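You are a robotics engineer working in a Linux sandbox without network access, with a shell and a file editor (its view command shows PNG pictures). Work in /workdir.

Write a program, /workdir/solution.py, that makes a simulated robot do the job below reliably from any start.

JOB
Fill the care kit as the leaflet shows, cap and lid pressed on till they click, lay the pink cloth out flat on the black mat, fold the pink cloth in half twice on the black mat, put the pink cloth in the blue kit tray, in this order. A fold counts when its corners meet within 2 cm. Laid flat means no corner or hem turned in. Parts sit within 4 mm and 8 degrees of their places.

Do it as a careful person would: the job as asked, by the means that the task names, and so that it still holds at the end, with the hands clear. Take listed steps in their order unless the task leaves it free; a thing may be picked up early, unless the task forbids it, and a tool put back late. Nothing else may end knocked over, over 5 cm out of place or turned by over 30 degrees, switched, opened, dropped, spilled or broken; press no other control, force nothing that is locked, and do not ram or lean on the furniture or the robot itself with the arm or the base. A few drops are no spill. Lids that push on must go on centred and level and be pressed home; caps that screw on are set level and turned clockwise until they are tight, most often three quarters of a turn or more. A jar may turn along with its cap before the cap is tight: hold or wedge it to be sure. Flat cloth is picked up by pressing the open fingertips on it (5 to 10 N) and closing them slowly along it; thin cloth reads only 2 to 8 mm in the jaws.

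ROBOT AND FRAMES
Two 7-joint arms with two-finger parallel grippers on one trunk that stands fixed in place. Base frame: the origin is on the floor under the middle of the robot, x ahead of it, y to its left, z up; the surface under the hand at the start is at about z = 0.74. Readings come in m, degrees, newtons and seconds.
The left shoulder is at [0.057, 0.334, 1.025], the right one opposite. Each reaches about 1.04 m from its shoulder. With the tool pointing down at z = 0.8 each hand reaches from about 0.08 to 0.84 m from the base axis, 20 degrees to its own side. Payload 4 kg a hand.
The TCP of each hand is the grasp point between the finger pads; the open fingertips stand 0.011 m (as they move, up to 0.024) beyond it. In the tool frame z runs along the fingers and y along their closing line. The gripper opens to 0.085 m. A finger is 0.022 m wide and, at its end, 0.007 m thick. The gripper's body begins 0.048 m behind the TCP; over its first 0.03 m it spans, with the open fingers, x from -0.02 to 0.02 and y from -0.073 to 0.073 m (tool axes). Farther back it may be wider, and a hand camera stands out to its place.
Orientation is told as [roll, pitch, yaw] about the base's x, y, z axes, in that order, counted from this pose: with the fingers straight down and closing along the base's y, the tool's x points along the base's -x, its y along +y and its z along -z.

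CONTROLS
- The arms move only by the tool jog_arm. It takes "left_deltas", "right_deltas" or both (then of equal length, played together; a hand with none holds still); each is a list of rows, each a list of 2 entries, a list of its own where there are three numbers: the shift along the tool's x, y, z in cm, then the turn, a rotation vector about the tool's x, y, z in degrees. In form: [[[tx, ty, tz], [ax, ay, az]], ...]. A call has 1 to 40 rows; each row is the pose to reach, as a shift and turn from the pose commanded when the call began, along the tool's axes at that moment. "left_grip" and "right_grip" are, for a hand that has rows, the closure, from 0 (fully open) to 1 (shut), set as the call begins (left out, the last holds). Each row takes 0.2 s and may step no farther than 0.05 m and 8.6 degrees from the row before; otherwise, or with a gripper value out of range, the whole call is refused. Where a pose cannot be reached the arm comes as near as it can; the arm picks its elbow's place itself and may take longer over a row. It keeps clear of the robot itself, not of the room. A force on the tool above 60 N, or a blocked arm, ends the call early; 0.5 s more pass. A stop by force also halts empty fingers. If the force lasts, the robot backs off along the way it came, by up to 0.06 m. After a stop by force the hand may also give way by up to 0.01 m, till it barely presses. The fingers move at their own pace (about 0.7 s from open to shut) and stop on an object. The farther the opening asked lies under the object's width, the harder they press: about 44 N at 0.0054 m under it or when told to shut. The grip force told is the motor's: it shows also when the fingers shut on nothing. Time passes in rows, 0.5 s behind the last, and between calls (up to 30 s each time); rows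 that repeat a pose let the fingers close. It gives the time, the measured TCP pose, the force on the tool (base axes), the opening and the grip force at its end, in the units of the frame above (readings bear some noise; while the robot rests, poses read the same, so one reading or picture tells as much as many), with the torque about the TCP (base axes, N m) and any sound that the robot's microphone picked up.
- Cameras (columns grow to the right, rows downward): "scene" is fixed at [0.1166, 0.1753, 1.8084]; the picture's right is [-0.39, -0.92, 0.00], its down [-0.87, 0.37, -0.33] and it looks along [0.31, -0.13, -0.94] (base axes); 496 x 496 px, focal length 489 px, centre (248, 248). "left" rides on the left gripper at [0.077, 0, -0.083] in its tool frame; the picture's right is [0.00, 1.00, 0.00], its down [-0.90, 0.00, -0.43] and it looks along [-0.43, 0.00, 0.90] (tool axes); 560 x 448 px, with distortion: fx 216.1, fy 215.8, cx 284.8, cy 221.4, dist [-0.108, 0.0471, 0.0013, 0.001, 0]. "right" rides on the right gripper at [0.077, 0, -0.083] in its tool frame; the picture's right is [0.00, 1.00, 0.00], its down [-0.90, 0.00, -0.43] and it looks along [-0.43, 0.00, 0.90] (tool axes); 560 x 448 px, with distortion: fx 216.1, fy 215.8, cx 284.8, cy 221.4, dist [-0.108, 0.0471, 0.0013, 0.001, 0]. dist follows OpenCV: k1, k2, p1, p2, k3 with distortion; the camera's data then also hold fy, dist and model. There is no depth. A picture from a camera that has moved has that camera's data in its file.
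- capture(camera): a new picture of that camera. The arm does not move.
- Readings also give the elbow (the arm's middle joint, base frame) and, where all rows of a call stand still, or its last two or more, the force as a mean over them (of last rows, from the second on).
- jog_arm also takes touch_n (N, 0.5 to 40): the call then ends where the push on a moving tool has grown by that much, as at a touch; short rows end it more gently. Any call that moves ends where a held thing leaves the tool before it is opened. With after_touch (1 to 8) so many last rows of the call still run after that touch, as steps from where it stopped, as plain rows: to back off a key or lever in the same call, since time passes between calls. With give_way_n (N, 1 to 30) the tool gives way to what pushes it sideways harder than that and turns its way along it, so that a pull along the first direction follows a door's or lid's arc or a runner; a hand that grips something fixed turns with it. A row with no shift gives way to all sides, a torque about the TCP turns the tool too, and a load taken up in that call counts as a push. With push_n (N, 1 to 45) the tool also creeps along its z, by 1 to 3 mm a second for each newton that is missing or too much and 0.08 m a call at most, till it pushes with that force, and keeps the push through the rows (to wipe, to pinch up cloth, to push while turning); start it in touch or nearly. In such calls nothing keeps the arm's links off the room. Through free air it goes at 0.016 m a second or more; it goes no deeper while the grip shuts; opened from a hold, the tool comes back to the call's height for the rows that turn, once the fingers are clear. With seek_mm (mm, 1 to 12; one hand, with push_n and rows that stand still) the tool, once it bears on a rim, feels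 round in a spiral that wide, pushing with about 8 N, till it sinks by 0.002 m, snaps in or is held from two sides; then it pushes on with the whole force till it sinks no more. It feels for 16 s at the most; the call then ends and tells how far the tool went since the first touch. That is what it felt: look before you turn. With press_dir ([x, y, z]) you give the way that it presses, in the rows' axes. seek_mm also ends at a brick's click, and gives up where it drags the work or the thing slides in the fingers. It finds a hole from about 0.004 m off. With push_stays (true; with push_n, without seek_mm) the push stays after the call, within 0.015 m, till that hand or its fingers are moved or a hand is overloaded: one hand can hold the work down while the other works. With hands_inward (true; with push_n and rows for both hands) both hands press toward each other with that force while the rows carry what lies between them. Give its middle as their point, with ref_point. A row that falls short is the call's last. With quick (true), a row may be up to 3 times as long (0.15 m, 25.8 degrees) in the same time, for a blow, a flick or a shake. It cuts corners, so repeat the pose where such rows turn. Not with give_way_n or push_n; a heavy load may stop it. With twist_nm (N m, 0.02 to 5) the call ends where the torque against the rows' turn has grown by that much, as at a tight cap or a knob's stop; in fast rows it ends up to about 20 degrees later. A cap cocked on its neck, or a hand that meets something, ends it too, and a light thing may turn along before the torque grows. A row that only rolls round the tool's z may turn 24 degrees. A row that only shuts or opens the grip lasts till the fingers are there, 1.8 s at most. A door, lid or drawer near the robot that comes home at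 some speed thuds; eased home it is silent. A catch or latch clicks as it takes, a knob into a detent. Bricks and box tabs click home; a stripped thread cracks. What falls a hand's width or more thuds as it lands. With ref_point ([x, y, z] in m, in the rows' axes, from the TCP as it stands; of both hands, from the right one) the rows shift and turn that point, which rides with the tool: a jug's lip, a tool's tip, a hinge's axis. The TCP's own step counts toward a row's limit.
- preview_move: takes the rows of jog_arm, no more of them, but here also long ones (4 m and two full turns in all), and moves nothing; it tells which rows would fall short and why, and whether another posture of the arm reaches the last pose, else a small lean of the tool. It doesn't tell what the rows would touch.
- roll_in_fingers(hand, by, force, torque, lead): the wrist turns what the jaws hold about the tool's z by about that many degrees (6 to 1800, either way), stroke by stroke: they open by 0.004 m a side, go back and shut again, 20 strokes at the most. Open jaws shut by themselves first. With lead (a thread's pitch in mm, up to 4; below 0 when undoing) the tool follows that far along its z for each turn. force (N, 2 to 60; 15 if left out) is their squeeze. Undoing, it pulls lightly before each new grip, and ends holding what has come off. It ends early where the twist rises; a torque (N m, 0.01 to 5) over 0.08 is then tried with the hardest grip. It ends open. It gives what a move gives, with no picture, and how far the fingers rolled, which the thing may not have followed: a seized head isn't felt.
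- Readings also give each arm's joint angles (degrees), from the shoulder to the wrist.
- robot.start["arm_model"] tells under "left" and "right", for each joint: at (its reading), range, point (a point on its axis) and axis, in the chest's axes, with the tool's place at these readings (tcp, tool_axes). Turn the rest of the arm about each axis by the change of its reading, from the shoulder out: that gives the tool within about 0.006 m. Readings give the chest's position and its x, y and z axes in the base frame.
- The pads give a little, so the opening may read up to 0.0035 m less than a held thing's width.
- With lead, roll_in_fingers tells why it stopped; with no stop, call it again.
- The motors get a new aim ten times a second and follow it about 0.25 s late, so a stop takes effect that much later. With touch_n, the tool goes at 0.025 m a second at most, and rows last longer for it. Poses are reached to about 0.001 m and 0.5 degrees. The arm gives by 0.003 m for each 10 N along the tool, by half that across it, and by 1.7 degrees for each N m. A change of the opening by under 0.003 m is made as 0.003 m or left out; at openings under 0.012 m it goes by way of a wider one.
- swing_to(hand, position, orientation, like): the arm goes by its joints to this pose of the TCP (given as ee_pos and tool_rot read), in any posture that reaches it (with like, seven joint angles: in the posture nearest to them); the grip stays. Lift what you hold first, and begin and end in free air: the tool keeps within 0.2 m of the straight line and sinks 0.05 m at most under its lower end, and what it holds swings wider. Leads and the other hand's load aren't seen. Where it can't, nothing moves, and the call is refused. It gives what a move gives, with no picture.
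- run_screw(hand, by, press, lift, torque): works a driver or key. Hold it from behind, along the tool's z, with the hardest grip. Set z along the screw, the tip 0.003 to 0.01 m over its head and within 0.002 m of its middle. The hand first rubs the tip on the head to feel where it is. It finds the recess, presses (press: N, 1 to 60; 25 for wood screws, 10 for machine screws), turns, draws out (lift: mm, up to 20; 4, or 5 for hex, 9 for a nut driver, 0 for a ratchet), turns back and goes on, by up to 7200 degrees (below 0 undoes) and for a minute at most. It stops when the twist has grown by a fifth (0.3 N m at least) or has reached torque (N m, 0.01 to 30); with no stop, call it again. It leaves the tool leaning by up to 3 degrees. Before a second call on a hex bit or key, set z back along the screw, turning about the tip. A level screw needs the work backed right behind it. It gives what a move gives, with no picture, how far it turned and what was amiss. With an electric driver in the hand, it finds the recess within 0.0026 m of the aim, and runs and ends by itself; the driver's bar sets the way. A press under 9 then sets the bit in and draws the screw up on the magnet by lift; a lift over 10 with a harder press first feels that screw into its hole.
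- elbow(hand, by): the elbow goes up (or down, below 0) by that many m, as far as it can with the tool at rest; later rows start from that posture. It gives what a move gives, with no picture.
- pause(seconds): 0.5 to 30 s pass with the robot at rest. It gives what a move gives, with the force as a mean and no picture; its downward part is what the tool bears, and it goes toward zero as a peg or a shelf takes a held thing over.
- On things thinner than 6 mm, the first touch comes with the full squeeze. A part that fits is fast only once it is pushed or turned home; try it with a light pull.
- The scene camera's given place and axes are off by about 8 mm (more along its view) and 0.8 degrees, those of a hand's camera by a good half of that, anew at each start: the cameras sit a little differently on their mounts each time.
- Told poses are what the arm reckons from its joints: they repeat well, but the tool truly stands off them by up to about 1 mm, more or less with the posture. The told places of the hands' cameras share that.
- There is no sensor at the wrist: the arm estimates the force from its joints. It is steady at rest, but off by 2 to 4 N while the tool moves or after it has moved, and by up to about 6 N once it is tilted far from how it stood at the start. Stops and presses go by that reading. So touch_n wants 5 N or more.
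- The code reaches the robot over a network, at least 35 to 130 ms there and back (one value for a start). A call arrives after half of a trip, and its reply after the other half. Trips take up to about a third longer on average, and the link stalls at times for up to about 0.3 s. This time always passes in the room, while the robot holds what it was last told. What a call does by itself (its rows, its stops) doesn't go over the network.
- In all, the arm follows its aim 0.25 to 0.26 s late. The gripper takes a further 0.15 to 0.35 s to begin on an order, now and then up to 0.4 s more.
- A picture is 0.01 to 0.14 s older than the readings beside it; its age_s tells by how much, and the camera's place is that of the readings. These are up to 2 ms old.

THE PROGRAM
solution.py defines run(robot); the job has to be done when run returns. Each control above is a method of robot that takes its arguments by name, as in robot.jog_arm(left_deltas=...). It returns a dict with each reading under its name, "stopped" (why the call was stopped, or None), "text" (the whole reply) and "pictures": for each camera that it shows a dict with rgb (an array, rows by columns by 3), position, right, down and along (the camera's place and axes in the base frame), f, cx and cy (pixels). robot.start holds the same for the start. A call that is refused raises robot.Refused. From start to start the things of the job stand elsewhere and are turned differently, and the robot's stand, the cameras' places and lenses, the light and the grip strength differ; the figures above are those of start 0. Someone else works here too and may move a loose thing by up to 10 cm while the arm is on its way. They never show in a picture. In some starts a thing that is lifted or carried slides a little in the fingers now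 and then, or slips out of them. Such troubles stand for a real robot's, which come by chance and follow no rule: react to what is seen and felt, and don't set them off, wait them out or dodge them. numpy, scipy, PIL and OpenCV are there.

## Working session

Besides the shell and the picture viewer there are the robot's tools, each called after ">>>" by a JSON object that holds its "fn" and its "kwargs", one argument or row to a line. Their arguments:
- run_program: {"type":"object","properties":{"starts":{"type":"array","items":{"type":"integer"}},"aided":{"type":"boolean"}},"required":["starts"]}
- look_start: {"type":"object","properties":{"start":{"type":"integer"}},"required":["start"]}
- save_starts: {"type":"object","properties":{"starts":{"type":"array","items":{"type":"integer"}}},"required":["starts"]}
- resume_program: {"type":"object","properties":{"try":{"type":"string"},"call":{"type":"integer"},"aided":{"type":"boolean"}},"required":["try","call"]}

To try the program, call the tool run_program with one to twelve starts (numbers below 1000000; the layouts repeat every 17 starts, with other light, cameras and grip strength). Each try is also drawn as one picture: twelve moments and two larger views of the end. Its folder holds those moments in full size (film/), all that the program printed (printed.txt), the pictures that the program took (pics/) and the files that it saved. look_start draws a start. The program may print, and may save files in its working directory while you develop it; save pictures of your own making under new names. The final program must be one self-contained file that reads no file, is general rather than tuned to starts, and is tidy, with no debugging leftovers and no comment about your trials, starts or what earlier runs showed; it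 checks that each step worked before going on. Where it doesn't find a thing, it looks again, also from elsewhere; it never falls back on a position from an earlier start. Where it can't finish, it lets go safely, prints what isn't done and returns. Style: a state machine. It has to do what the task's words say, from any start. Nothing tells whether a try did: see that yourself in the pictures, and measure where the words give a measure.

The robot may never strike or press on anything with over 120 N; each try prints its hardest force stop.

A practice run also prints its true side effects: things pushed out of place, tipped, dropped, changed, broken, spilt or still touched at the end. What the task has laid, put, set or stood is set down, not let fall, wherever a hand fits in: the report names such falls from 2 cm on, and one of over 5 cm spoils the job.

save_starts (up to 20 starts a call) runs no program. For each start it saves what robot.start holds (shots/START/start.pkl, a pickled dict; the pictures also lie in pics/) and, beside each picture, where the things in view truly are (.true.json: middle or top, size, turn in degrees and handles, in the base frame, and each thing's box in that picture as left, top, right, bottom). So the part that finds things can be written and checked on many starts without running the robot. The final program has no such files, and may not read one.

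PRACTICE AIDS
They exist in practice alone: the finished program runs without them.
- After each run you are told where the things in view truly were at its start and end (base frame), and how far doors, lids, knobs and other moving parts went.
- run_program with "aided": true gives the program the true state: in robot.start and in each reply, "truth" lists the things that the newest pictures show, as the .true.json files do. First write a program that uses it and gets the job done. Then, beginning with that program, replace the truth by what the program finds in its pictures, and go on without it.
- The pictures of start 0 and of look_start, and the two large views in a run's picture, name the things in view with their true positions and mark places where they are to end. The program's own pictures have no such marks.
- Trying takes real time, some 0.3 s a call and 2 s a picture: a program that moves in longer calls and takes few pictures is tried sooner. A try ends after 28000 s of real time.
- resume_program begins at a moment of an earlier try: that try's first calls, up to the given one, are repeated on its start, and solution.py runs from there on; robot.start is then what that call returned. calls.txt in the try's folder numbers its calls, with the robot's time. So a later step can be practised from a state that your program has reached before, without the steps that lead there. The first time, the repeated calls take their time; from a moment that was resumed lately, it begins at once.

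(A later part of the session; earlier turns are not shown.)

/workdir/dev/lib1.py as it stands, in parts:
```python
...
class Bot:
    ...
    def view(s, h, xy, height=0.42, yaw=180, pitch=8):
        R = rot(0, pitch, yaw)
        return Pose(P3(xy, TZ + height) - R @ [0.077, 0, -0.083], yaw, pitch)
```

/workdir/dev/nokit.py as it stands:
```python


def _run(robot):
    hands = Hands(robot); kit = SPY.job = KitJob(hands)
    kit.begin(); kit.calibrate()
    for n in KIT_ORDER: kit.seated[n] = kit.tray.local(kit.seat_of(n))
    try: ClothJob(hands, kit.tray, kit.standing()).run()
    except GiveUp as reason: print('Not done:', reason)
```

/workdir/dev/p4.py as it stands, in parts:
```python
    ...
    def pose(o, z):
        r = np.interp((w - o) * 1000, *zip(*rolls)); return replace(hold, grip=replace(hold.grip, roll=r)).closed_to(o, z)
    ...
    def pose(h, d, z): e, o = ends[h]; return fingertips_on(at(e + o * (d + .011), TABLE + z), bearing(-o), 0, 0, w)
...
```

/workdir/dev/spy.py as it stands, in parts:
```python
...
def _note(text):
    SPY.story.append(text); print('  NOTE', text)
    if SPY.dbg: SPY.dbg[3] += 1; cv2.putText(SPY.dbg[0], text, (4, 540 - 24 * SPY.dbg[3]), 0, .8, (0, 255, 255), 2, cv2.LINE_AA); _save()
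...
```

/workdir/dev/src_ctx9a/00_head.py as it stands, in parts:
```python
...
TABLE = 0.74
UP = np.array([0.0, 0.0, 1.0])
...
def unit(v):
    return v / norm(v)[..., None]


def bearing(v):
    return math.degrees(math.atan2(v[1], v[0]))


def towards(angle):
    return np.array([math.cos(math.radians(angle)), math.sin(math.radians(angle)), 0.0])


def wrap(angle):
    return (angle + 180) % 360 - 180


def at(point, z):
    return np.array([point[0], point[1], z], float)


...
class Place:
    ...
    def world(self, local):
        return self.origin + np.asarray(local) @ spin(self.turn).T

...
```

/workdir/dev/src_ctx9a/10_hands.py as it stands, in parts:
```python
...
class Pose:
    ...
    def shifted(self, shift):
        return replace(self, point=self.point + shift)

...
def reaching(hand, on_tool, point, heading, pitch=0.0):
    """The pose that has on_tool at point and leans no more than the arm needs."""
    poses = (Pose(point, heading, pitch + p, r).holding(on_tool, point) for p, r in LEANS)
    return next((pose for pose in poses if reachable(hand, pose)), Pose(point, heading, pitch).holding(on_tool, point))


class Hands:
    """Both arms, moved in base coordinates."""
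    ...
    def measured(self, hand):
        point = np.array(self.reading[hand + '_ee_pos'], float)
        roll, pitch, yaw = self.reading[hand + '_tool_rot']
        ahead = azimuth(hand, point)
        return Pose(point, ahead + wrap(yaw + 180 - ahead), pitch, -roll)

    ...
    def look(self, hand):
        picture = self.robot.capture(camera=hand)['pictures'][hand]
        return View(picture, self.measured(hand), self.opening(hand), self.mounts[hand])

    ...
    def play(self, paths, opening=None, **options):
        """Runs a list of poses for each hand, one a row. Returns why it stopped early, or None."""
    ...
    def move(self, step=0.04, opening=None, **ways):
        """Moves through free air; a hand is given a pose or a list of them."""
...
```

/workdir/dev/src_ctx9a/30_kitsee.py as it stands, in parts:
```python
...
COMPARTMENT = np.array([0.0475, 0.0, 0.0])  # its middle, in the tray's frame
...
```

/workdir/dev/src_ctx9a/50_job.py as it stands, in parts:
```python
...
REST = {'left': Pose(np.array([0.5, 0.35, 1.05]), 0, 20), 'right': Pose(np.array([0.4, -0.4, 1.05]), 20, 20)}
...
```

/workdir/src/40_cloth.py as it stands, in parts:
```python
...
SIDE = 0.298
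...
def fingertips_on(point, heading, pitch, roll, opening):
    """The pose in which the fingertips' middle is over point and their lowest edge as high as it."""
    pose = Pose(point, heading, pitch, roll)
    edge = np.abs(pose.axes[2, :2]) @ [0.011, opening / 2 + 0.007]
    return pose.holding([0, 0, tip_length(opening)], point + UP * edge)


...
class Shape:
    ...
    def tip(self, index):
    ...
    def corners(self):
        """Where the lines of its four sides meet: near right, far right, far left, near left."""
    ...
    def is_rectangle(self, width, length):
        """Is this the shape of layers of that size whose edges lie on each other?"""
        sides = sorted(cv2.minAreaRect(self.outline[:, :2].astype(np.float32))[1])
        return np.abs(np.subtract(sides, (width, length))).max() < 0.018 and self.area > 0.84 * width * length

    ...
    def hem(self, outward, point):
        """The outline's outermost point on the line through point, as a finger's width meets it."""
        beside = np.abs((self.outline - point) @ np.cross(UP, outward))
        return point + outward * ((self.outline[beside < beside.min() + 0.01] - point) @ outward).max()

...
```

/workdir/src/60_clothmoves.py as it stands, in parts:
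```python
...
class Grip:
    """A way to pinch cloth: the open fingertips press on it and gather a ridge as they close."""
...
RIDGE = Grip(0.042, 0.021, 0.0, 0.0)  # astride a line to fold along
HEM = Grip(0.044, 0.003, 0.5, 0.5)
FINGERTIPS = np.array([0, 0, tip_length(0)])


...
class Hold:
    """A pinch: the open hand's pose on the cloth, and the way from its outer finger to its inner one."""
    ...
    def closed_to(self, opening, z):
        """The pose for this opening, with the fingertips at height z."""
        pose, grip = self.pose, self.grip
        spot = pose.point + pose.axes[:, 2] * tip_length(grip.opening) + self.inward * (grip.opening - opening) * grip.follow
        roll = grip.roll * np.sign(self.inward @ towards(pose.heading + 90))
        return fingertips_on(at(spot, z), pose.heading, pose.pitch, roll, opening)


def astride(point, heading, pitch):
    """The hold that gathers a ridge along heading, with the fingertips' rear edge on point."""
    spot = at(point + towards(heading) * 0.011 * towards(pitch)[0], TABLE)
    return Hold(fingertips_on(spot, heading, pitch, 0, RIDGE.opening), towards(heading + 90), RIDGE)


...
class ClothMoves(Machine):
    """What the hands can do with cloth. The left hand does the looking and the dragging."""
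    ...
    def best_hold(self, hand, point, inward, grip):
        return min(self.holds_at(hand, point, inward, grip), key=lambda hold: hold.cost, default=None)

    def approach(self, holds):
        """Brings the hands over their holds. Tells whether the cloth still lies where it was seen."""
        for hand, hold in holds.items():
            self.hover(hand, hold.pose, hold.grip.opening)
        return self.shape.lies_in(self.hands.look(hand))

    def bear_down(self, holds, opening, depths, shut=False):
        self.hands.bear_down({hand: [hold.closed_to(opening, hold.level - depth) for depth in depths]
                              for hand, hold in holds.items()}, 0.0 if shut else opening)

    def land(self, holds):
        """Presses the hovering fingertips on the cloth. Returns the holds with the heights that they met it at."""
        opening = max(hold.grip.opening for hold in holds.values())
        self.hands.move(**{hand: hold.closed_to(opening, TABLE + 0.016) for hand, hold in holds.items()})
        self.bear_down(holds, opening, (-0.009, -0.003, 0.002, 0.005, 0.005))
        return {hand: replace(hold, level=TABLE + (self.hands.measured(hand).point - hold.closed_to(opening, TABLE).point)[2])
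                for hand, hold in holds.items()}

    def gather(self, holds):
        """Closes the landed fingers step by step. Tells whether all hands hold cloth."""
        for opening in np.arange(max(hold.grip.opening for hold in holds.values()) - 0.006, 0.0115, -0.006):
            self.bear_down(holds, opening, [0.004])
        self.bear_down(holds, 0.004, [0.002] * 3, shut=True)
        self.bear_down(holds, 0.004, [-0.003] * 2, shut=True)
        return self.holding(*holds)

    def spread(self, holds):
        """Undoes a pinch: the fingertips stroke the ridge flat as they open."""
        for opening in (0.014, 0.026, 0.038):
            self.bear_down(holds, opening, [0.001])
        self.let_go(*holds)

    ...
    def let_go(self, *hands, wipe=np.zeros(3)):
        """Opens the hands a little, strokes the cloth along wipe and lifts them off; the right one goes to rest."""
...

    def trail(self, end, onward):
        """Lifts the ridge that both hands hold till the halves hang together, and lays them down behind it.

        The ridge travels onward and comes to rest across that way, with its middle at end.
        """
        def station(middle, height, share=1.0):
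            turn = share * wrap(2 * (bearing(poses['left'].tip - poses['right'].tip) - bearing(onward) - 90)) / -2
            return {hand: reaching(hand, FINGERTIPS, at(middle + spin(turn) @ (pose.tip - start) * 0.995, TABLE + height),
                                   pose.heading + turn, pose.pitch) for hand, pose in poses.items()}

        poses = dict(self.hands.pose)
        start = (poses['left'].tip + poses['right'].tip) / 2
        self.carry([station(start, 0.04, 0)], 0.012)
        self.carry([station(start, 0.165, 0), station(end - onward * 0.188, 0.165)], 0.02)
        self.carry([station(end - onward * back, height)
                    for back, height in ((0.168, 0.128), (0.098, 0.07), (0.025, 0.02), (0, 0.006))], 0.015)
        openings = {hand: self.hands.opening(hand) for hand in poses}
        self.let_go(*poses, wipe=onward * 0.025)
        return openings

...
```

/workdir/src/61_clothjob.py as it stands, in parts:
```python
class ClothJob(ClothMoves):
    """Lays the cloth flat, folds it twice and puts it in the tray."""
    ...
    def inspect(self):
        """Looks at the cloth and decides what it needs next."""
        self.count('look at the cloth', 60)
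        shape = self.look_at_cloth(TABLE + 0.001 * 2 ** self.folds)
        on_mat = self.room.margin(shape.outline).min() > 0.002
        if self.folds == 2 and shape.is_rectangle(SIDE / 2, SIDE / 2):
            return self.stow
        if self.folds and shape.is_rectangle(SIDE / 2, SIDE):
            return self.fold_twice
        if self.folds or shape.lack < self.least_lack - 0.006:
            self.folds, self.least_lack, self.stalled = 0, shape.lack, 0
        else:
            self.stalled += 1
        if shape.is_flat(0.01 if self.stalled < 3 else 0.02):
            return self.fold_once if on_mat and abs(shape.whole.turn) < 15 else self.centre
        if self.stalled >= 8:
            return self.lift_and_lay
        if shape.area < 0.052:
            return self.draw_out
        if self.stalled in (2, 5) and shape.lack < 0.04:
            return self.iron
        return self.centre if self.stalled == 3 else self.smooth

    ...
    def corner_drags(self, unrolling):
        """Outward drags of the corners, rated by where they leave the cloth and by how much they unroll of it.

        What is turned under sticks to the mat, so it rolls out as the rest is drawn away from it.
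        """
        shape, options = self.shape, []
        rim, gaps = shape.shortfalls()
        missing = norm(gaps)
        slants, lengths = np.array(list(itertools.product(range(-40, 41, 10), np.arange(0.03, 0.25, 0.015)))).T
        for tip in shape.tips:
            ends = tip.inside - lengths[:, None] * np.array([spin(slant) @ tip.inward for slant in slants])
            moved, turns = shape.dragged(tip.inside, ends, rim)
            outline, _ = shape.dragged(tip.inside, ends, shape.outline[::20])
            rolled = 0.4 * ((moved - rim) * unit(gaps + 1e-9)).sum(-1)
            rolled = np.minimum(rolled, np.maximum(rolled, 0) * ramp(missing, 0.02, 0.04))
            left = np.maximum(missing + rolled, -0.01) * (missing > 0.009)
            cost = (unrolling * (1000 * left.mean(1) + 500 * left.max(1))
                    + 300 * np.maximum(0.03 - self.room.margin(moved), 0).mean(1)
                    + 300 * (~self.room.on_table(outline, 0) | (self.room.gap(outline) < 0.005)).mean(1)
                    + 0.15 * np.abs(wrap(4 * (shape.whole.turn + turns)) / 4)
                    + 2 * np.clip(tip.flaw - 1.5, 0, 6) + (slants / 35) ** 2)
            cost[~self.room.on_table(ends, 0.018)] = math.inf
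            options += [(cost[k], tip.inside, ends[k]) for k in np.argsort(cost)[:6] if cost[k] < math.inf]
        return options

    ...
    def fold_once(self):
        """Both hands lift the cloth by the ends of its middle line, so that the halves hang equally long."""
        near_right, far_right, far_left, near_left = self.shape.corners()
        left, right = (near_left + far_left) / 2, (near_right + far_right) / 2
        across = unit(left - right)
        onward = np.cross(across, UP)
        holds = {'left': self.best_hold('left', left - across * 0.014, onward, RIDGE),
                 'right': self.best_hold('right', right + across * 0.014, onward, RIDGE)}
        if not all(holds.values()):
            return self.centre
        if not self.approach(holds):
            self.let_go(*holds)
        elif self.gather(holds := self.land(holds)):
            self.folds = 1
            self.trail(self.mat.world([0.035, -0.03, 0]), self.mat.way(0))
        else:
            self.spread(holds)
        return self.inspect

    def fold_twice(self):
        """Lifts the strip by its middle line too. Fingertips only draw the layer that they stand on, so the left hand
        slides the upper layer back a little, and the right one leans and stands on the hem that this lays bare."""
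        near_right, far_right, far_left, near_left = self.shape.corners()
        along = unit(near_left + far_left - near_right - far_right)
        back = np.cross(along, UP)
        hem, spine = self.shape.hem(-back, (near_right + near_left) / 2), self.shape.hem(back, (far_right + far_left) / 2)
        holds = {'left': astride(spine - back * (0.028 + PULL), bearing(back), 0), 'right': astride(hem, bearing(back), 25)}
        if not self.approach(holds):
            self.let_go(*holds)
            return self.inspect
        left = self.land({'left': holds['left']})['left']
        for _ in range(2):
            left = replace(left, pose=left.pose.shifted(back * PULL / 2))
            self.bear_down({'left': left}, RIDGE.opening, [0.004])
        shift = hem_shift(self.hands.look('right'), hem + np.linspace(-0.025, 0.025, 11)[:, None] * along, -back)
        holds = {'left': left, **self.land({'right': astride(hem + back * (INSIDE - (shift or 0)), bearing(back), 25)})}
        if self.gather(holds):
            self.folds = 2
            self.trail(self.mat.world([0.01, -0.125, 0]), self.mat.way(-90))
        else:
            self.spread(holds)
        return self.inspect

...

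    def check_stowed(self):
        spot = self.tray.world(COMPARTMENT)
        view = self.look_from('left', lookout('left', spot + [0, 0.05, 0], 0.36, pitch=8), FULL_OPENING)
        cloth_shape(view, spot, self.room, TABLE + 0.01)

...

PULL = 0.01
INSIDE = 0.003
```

View /workdir/v/m.png

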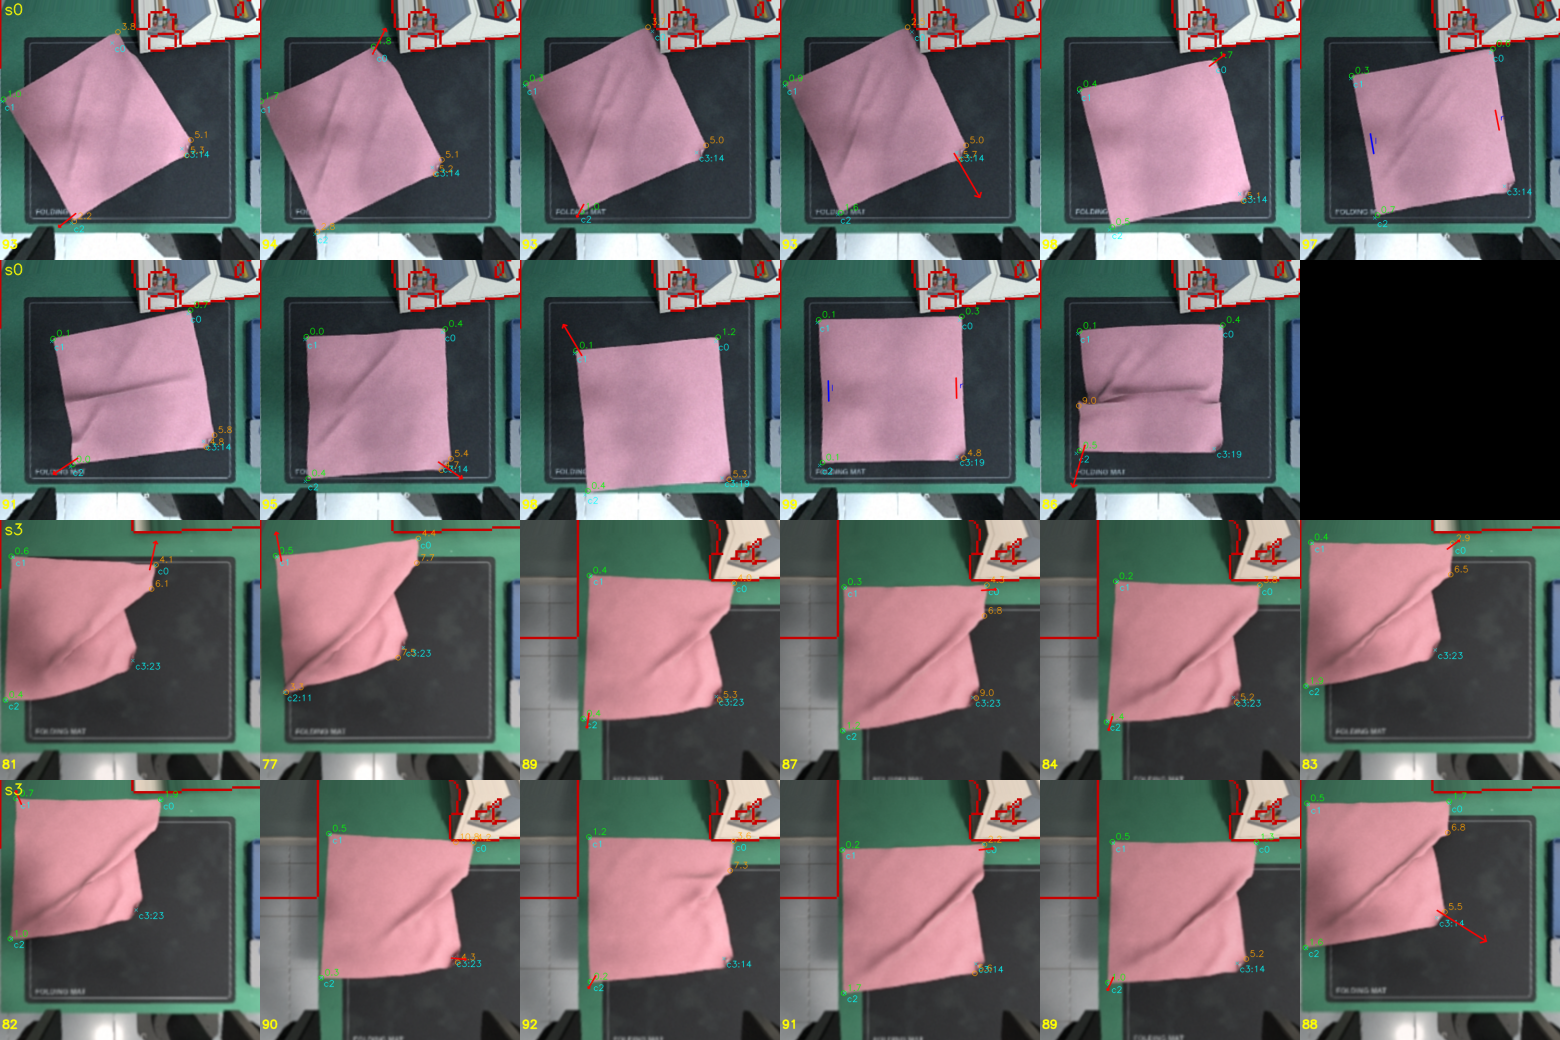

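```bash
cd /workdir && for s in 0 12; do echo s$s; awk '/STATE fold_once/{f=1} /gather/{if(f)print; f=0} f' runs/075_start$s/log.txt | grep -v cloth | sed -E 's/\{[^}]*\}//' | cut -c1-220 | tail -14; done
```

```text
s0
  #160 t=316.3  l [485.5, 444.6, 832.0] [0.1, -0.2, -88.5] F=[-1.1, 0.5, -0.7] w=42.9/0.0 
  #161 t=320.7  r [491.8, 177.6, 832.4] [0.1, -0.1, -88.7] F=[-0.4, -0.8, 0.9] w=42.2/0.0 
  #162 capture right
    lies_in True
  #163 t=322.2  l [485.7, 444.7, 778.9] [0.1, -0.2, -88.6] F=[0.8, 0.6, -2.7] w=42.9/0.0 r [491.4, 178.3, 778.6] [0.1, -0.1, -88.8] F=[-0.8, -0.4, 0.3] w=42.2/0.0 
  #164 t=324.8  l [487.4, 444.4, 762.2] [0.5, 0.3, -88.5] F=[0.8, 0.7, 8.9] w=44.6/1.4 r [492.1, 178.4, 763.3] [0.1, 0.1, -88.7] F=[-0.3, 0.5, 9.5] w=42.2/0.7 
  #165 t=326.4  l [486.2, 444.5, 763.9] [0.2, 0.1, -88.5] F=[-2.7, -1.3, 8.7] w=34.7/2.4 r [492.6, 178.7, 764.3] [0.1, 0.3, -88.7] F=[0.9, 0.1, 6.7] w=34.3/0.1 
  #166 t=328.1  l [485.2, 444.5, 764.6] [0.1, 0.1, -88.5] F=[-2.5, -1.4, 8.9] w=27.7/3.2 r [492.9, 179.0, 764.8] [0.1, 0.3, -88.7] F=[0.4, -0.1, 7.5] w=28.1/0.1 
  #167 t=329.8  l [485.5, 444.6, 764.9] [0.1, 0.1, -88.5] F=[-1.9, -1.4, 8.8] w=22.4/2.9 r [492.2, 179.2, 765.1] [0.2, 0.4, -88.7] F=[0.5, 0.1, 6.7] w=22.1/0.1 
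  #168 t=331.5  l [486.0, 444.8, 765.0] [0.2, 0.1, -88.5] F=[-1.6, -0.8, 9.3] w=15.8/0.7 r [492.4, 179.2, 765.2] [0.0, 0.3, -88.5] F=[-1.3, -0.2, 8.8] w=17.5/0.1 
  #169 t=333.2  l [486.8, 444.7, 765.3] [0.4, 0.2, -88.4] F=[-0.9, 0.5, 8.9] w=10.6/0.1 r [492.7, 179.3, 765.3] [0.2, 0.3, -88.4] F=[-0.3, 0.0, 7.4] w=11.9/0.1 
  #170 t=334.9  l [485.9, 444.0, 764.7] [0.4, 0.0, -88.4] F=[-2.1, -2.7, 4.8] w=2.0/4.0 r [492.6, 178.7, 765.4] [0.1, 0.0, -88.4] F=[1.1, 1.6, 3.4] w=0.7/43.6 
  #171 t=335.9  l [485.9, 444.0, 767.2] [0.4, 0.0, -88.5] F=[0.5, -2.2, -1.4] w=1.7/3.6 r [491.3, 178.3, 767.6] [0.0, -0.2, -88.4] F=[1.0, 1.1, 0.3] w=0.7/43.6 
    gather [('left', [91.0, 0.0, 0.0], 0, 0.0017), ('right', [91.0, 0.0, 0.0], 0, 0.0007)]
s12
  #69 t=146.8  l [486.1, 362.9, 831.7] [-0.4, 0.0, -89.4] F=[-0.6, -0.3, -0.8] w=42.4/0.0 
  #70 t=150.7  r [489.8, 95.7, 832.6] [-0.1, 0.0, -89.4] F=[-0.6, 0.2, -0.4] w=41.6/0.1 
  #71 capture right
    lies_in True
  #72 t=152.1  l [486.2, 361.9, 778.1] [0.0, -0.3, -89.4] F=[0.2, -1.8, -2.3] w=42.4/0.2 r [489.5, 95.9, 778.5] [-0.1, 0.1, -89.4] F=[0.5, -0.1, 0.8] w=41.6/0.0 
  #73 t=154.6  l [485.2, 362.3, 762.9] [-0.1, -0.1, -89.0] F=[-5.6, -0.2, 12.0] w=44.1/4.2 r [489.8, 96.9, 763.1] [0.0, 0.2, -89.4] F=[-2.7, -2.7, 7.5] w=42.0/0.9 
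  #74 t=155.8  l [486.8, 362.3, 763.9] [0.0, -0.1, -89.0] F=[-2.9, -0.3, 11.1] w=34.0/2.9 r [490.4, 97.6, 764.3] [0.1, 0.3, -89.4] F=[-0.3, -2.4, 4.5] w=32.3/2.1 
  #75 t=157.0  l [486.7, 362.5, 764.4] [0.1, -0.2, -89.0] F=[-2.2, -1.4, 10.5] w=28.8/3.4 r [490.9, 97.8, 764.6] [0.0, 0.1, -89.4] F=[-1.6, -1.1, 4.9] w=28.8/1.7 
  #76 t=158.1  l [487.1, 362.7, 765.1] [0.1, -0.2, -89.0] F=[-2.4, -0.9, 10.5] w=22.5/2.9 r [490.0, 97.8, 765.0] [0.1, 0.3, -89.4] F=[-2.0, -1.5, 6.1] w=21.2/0.7 
  #77 t=163.7  l [486.6, 362.7, 765.3] [0.2, -0.1, -89.0] F=[-1.8, -0.4, 10.4] w=17.6/0.0 r [490.5, 97.8, 765.1] [0.1, 0.0, -89.4] F=[-1.3, 0.4, 5.0] w=18.1/0.2 
  #78 t=164.8  l [487.1, 362.7, 765.4] [0.3, -0.1, -89.0] F=[-2.1, -1.1, 10.7] w=7.6/2.3 r [489.6, 98.2, 765.2] [0.3, 0.3, -89.3] F=[-1.5, 0.5, 4.6] w=8.4/0.7 
  #79 t=165.9  l [486.9, 362.7, 765.3] [0.1, 0.1, -88.9] F=[-0.2, -0.6, 5.1] w=2.1/25.7 r [490.3, 98.1, 765.1] [0.1, 0.0, -89.3] F=[0.3, 0.4, 2.7] w=2.1/20.1 
  #80 t=166.9  l [486.4, 362.1, 766.9] [-0.2, 0.2, -89.0] F=[1.2, -0.3, -1.7] w=2.1/26.3 r [489.7, 96.7, 768.3] [0.0, -0.1, -89.3] F=[0.4, 0.3, -0.1] w=2.1/20.0 
    gather [('left', [91.0, 0.0, 0.0], 0, 0.0021), ('right', [91.0, 0.0, 0.0], 0, 0.0021)]
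```

```bash
cd /workdir && cp -r src dev/src_ctx10a && python3 - <<'EOF'
import re
p = 'src/60_clothmoves.py'; s = open(p).read()
s = s.replace('''HEM = Grip(0.044, 0.003, 0.5, 0.5)
''', '''HEM = Grip(0.044, 0.003, 0.5, 0.5)
FLAP = Grip(0.036, 0.018, 0.0, 0.5)  # astride a fold that stands up
''')
s = s.replace('''    """The hold that gathers a ridge along heading, with the fingertips' rear edge on point."""
    spot = at(point + towards(heading) * 0.011 * towards(pitch)[0], TABLE)
    return Hold(fingertips_on(spot, heading, pitch, 0, RIDGE.opening), towards(heading + 90), RIDGE)
''', '''    """The hold that gathers a ridge along heading, with the fingertips' middle over point."""
    return Hold(fingertips_on(at(point, TABLE), heading, pitch, 0, RIDGE.opening), towards(heading + 90), RIDGE)
''')
s = s.replace('''    def trail(self, end, onward):''', '''    def trail(self, end, onward, wipe):''')
s = s.replace('''self.let_go(*poses, wipe=onward * 0.025)''', '''self.let_go(*poses, wipe=onward * wipe)''')
open(p, 'w').write(s)
p = 'src/61_clothjob.py'; s = open(p).read()
s = s.replace("self.trail(self.mat.world([0.035, -0.03, 0]), self.mat.way(0))", "self.trail(self.mat.world([0.035, -0.03, 0]), self.mat.way(0), 0.025)")
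a, b = s.index("        holds = {'left': astride(spine"), s.index("    def check_stowed")
s = s[:a] + '''        holds = {'left': astride(spine - back * 0.028, bearing(back), 0),
                 'right': astride(hem + back * 0.011, bearing(back) + 180, -11)}
        if not self.approach(holds):
            self.let_go(*holds)
            return self.inspect
        left = self.land({'left': holds['left']})['left']
        start, shift, band = self.hands.measured('left').point, 0.0, 0.0
        for _ in range(3):
            if band < 0.0055:
                left = replace(left, pose=left.pose.shifted(back * 1.6 * (0.0065 - band)))
                self.bear_down({'left': left}, RIDGE.opening, [0.004] * 3)
                shift = hem_shift(self.hands.look('right'), hem + np.linspace(-0.025, 0.025, 11)[:, None] * along, -back) or shift
                band = (self.hands.measured('left').point - start) @ back + shift
        right = replace(holds['right'], pose=holds['right'].pose.shifted(-back * shift))
        holds = {'left': left, **self.land({'right': right})}
        if self.gather(holds):
            self.folds = 2
            self.trail(self.mat.world([0.01, -0.125, 0]), self.mat.way(-90), 0.0)
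        else:
            self.spread(holds)
        return self.inspect

    # ---- putting it in the tray

    def stow(self):
        """Draws the folded cloth by its last fold over the tray's rim, so that its layers never hang free."""
        near_right, far_right, *_ = self.shape.corners()
        along = unit(far_right - near_right)
        inward = np.cross(UP, along)
        end = self.tray.world(COMPARTMENT + [0, -0.066, 0])
        hold = self.best_hold('right', self.shape.hem(-inward, (near_right + far_right) / 2), inward, FLAP)
        self.hands.move(left=REST['left'])
        self.approach({'right': hold})
        self.hands.move(right=[hold.closed_to(FLAP.opening, TABLE + z) for z in (0.02, 0.005)], step=0.012)
        for opening in (0.027, 0.018, 0.012, 0.004):
            self.hands.play({'right': [hold.closed_to(opening, TABLE + 0.005)] * 2}, opening if opening > 0.01 else 0.0)
        start = self.hands.pose['right'].tip
        heading = hold.pose.heading + wrap(self.tray.turn - bearing(along))
        way = [at(start - inward * 0.02, TABLE + 0.025), end + [0, 0.2, 0.04], end + [0, 0.02, 0.04], end + UP * 0.011]
        self.hands.move(right=[reaching('right', FINGERTIPS, point, heading) for point in way], step=0.015)
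        self.let_go('right')
        return self.check_stowed

''' + s[b:]
s = s.replace('''

PULL = 0.01
INSIDE = 0.003
''', '')
s = s.replace("np.arange(0.03, 0.25, 0.015)", "np.arange(0.06 if self.stalled else 0.03, 0.25, 0.015)")
s = s.replace("+ 2 * np.clip(tip.flaw - 1.5, 0, 6) +", "+ 2 / (1 + self.stalled) * np.clip(tip.flaw - 1.5, 0, 6) +")
s = s.replace("if self.folds == 2 and shape.is_rectangle(SIDE / 2, SIDE / 2):", "if self.folds == 2 and shape.is_rectangle(SIDE / 2 - 0.006, SIDE / 2):")
open(p, 'w').write(s)
EOF
cat > dev/e30.py <<'EOF'
CAP = 330
def shot(job, tag, hand='left'):
    v = job.hands.look(hand); cv2.imwrite(f'x_{SPY.n:03d}_{tag}.png', v.rgb[..., ::-1].astype(np.uint8)); return v
_inspect0 = ClothJob.inspect
def _inspect(self):
    global CAP
    folds = self.folds
    if folds: CAP = 480
    state = _inspect0(self)
    if folds and not self.folds: _note('REJECTED'); return self.fold_twice if folds == 1 else None
    return state
ClothJob.inspect = _inspect
_hs = hem_shift
def hem_shift(view, points, outward):
    cv2.imwrite(f'x_{SPY.n:03d}_pulled.png', view.rgb[..., ::-1].astype(np.uint8)); o = _hs(view, points, outward); SPY.story.append(f'h{(o or 0) * 1000:.1f}'); return o
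_bd = Hands.bear_down
def _bear(self, paths, opening=None):
    _bd(self, paths, opening)
    if SPY.state == 'fold_twice' and 'right' in paths and round(opening * 1000) in (42, 30): shot(SPY.job, f'w{opening * 1000:.0f}', 'right')
Hands.bear_down = _bear
_carry = ClothMoves.carry
def _carried(self, stations, step):
    _carry(self, stations, step)
    if SPY.state == 'fold_twice' and len(stations) == 1: shot(self, 'lifted', 'right')
ClothMoves.carry = _carried
_play = Hands.play
def _played(self, paths, opening=None, **k):
    if SPY.state == 'stow' and opening == 0.027: shot(SPY.job, 'flap', 'right')
    if SPY.state == 'stow' and opening == 0.03: shot(SPY.job, 'tray', 'right'); SPY.story.append(f'T{self.opening("right") * 1000:.1f}')
    o = _play(self, paths, opening, **k)
    if SPY.state == 'stow' and opening == 0.0: shot(SPY.job, 'held', 'right'); SPY.story.append(f'F{self.opening("right") * 1000:.1f}')
    return o
Hands.play = _played
EOF
dev/mk.sh dev/nokit.py dev/e30.py; cat dev/st.sh
```

```text
#!/bin/bash
cd /workdir; date +%T; for d in $(ls -d runs/$1* | sort -V); do echo $(basename $d) $(grep -h -E 'STORY|Not done|Interrupted' $d/log.txt | cut -c1-${2:-260}); done
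```

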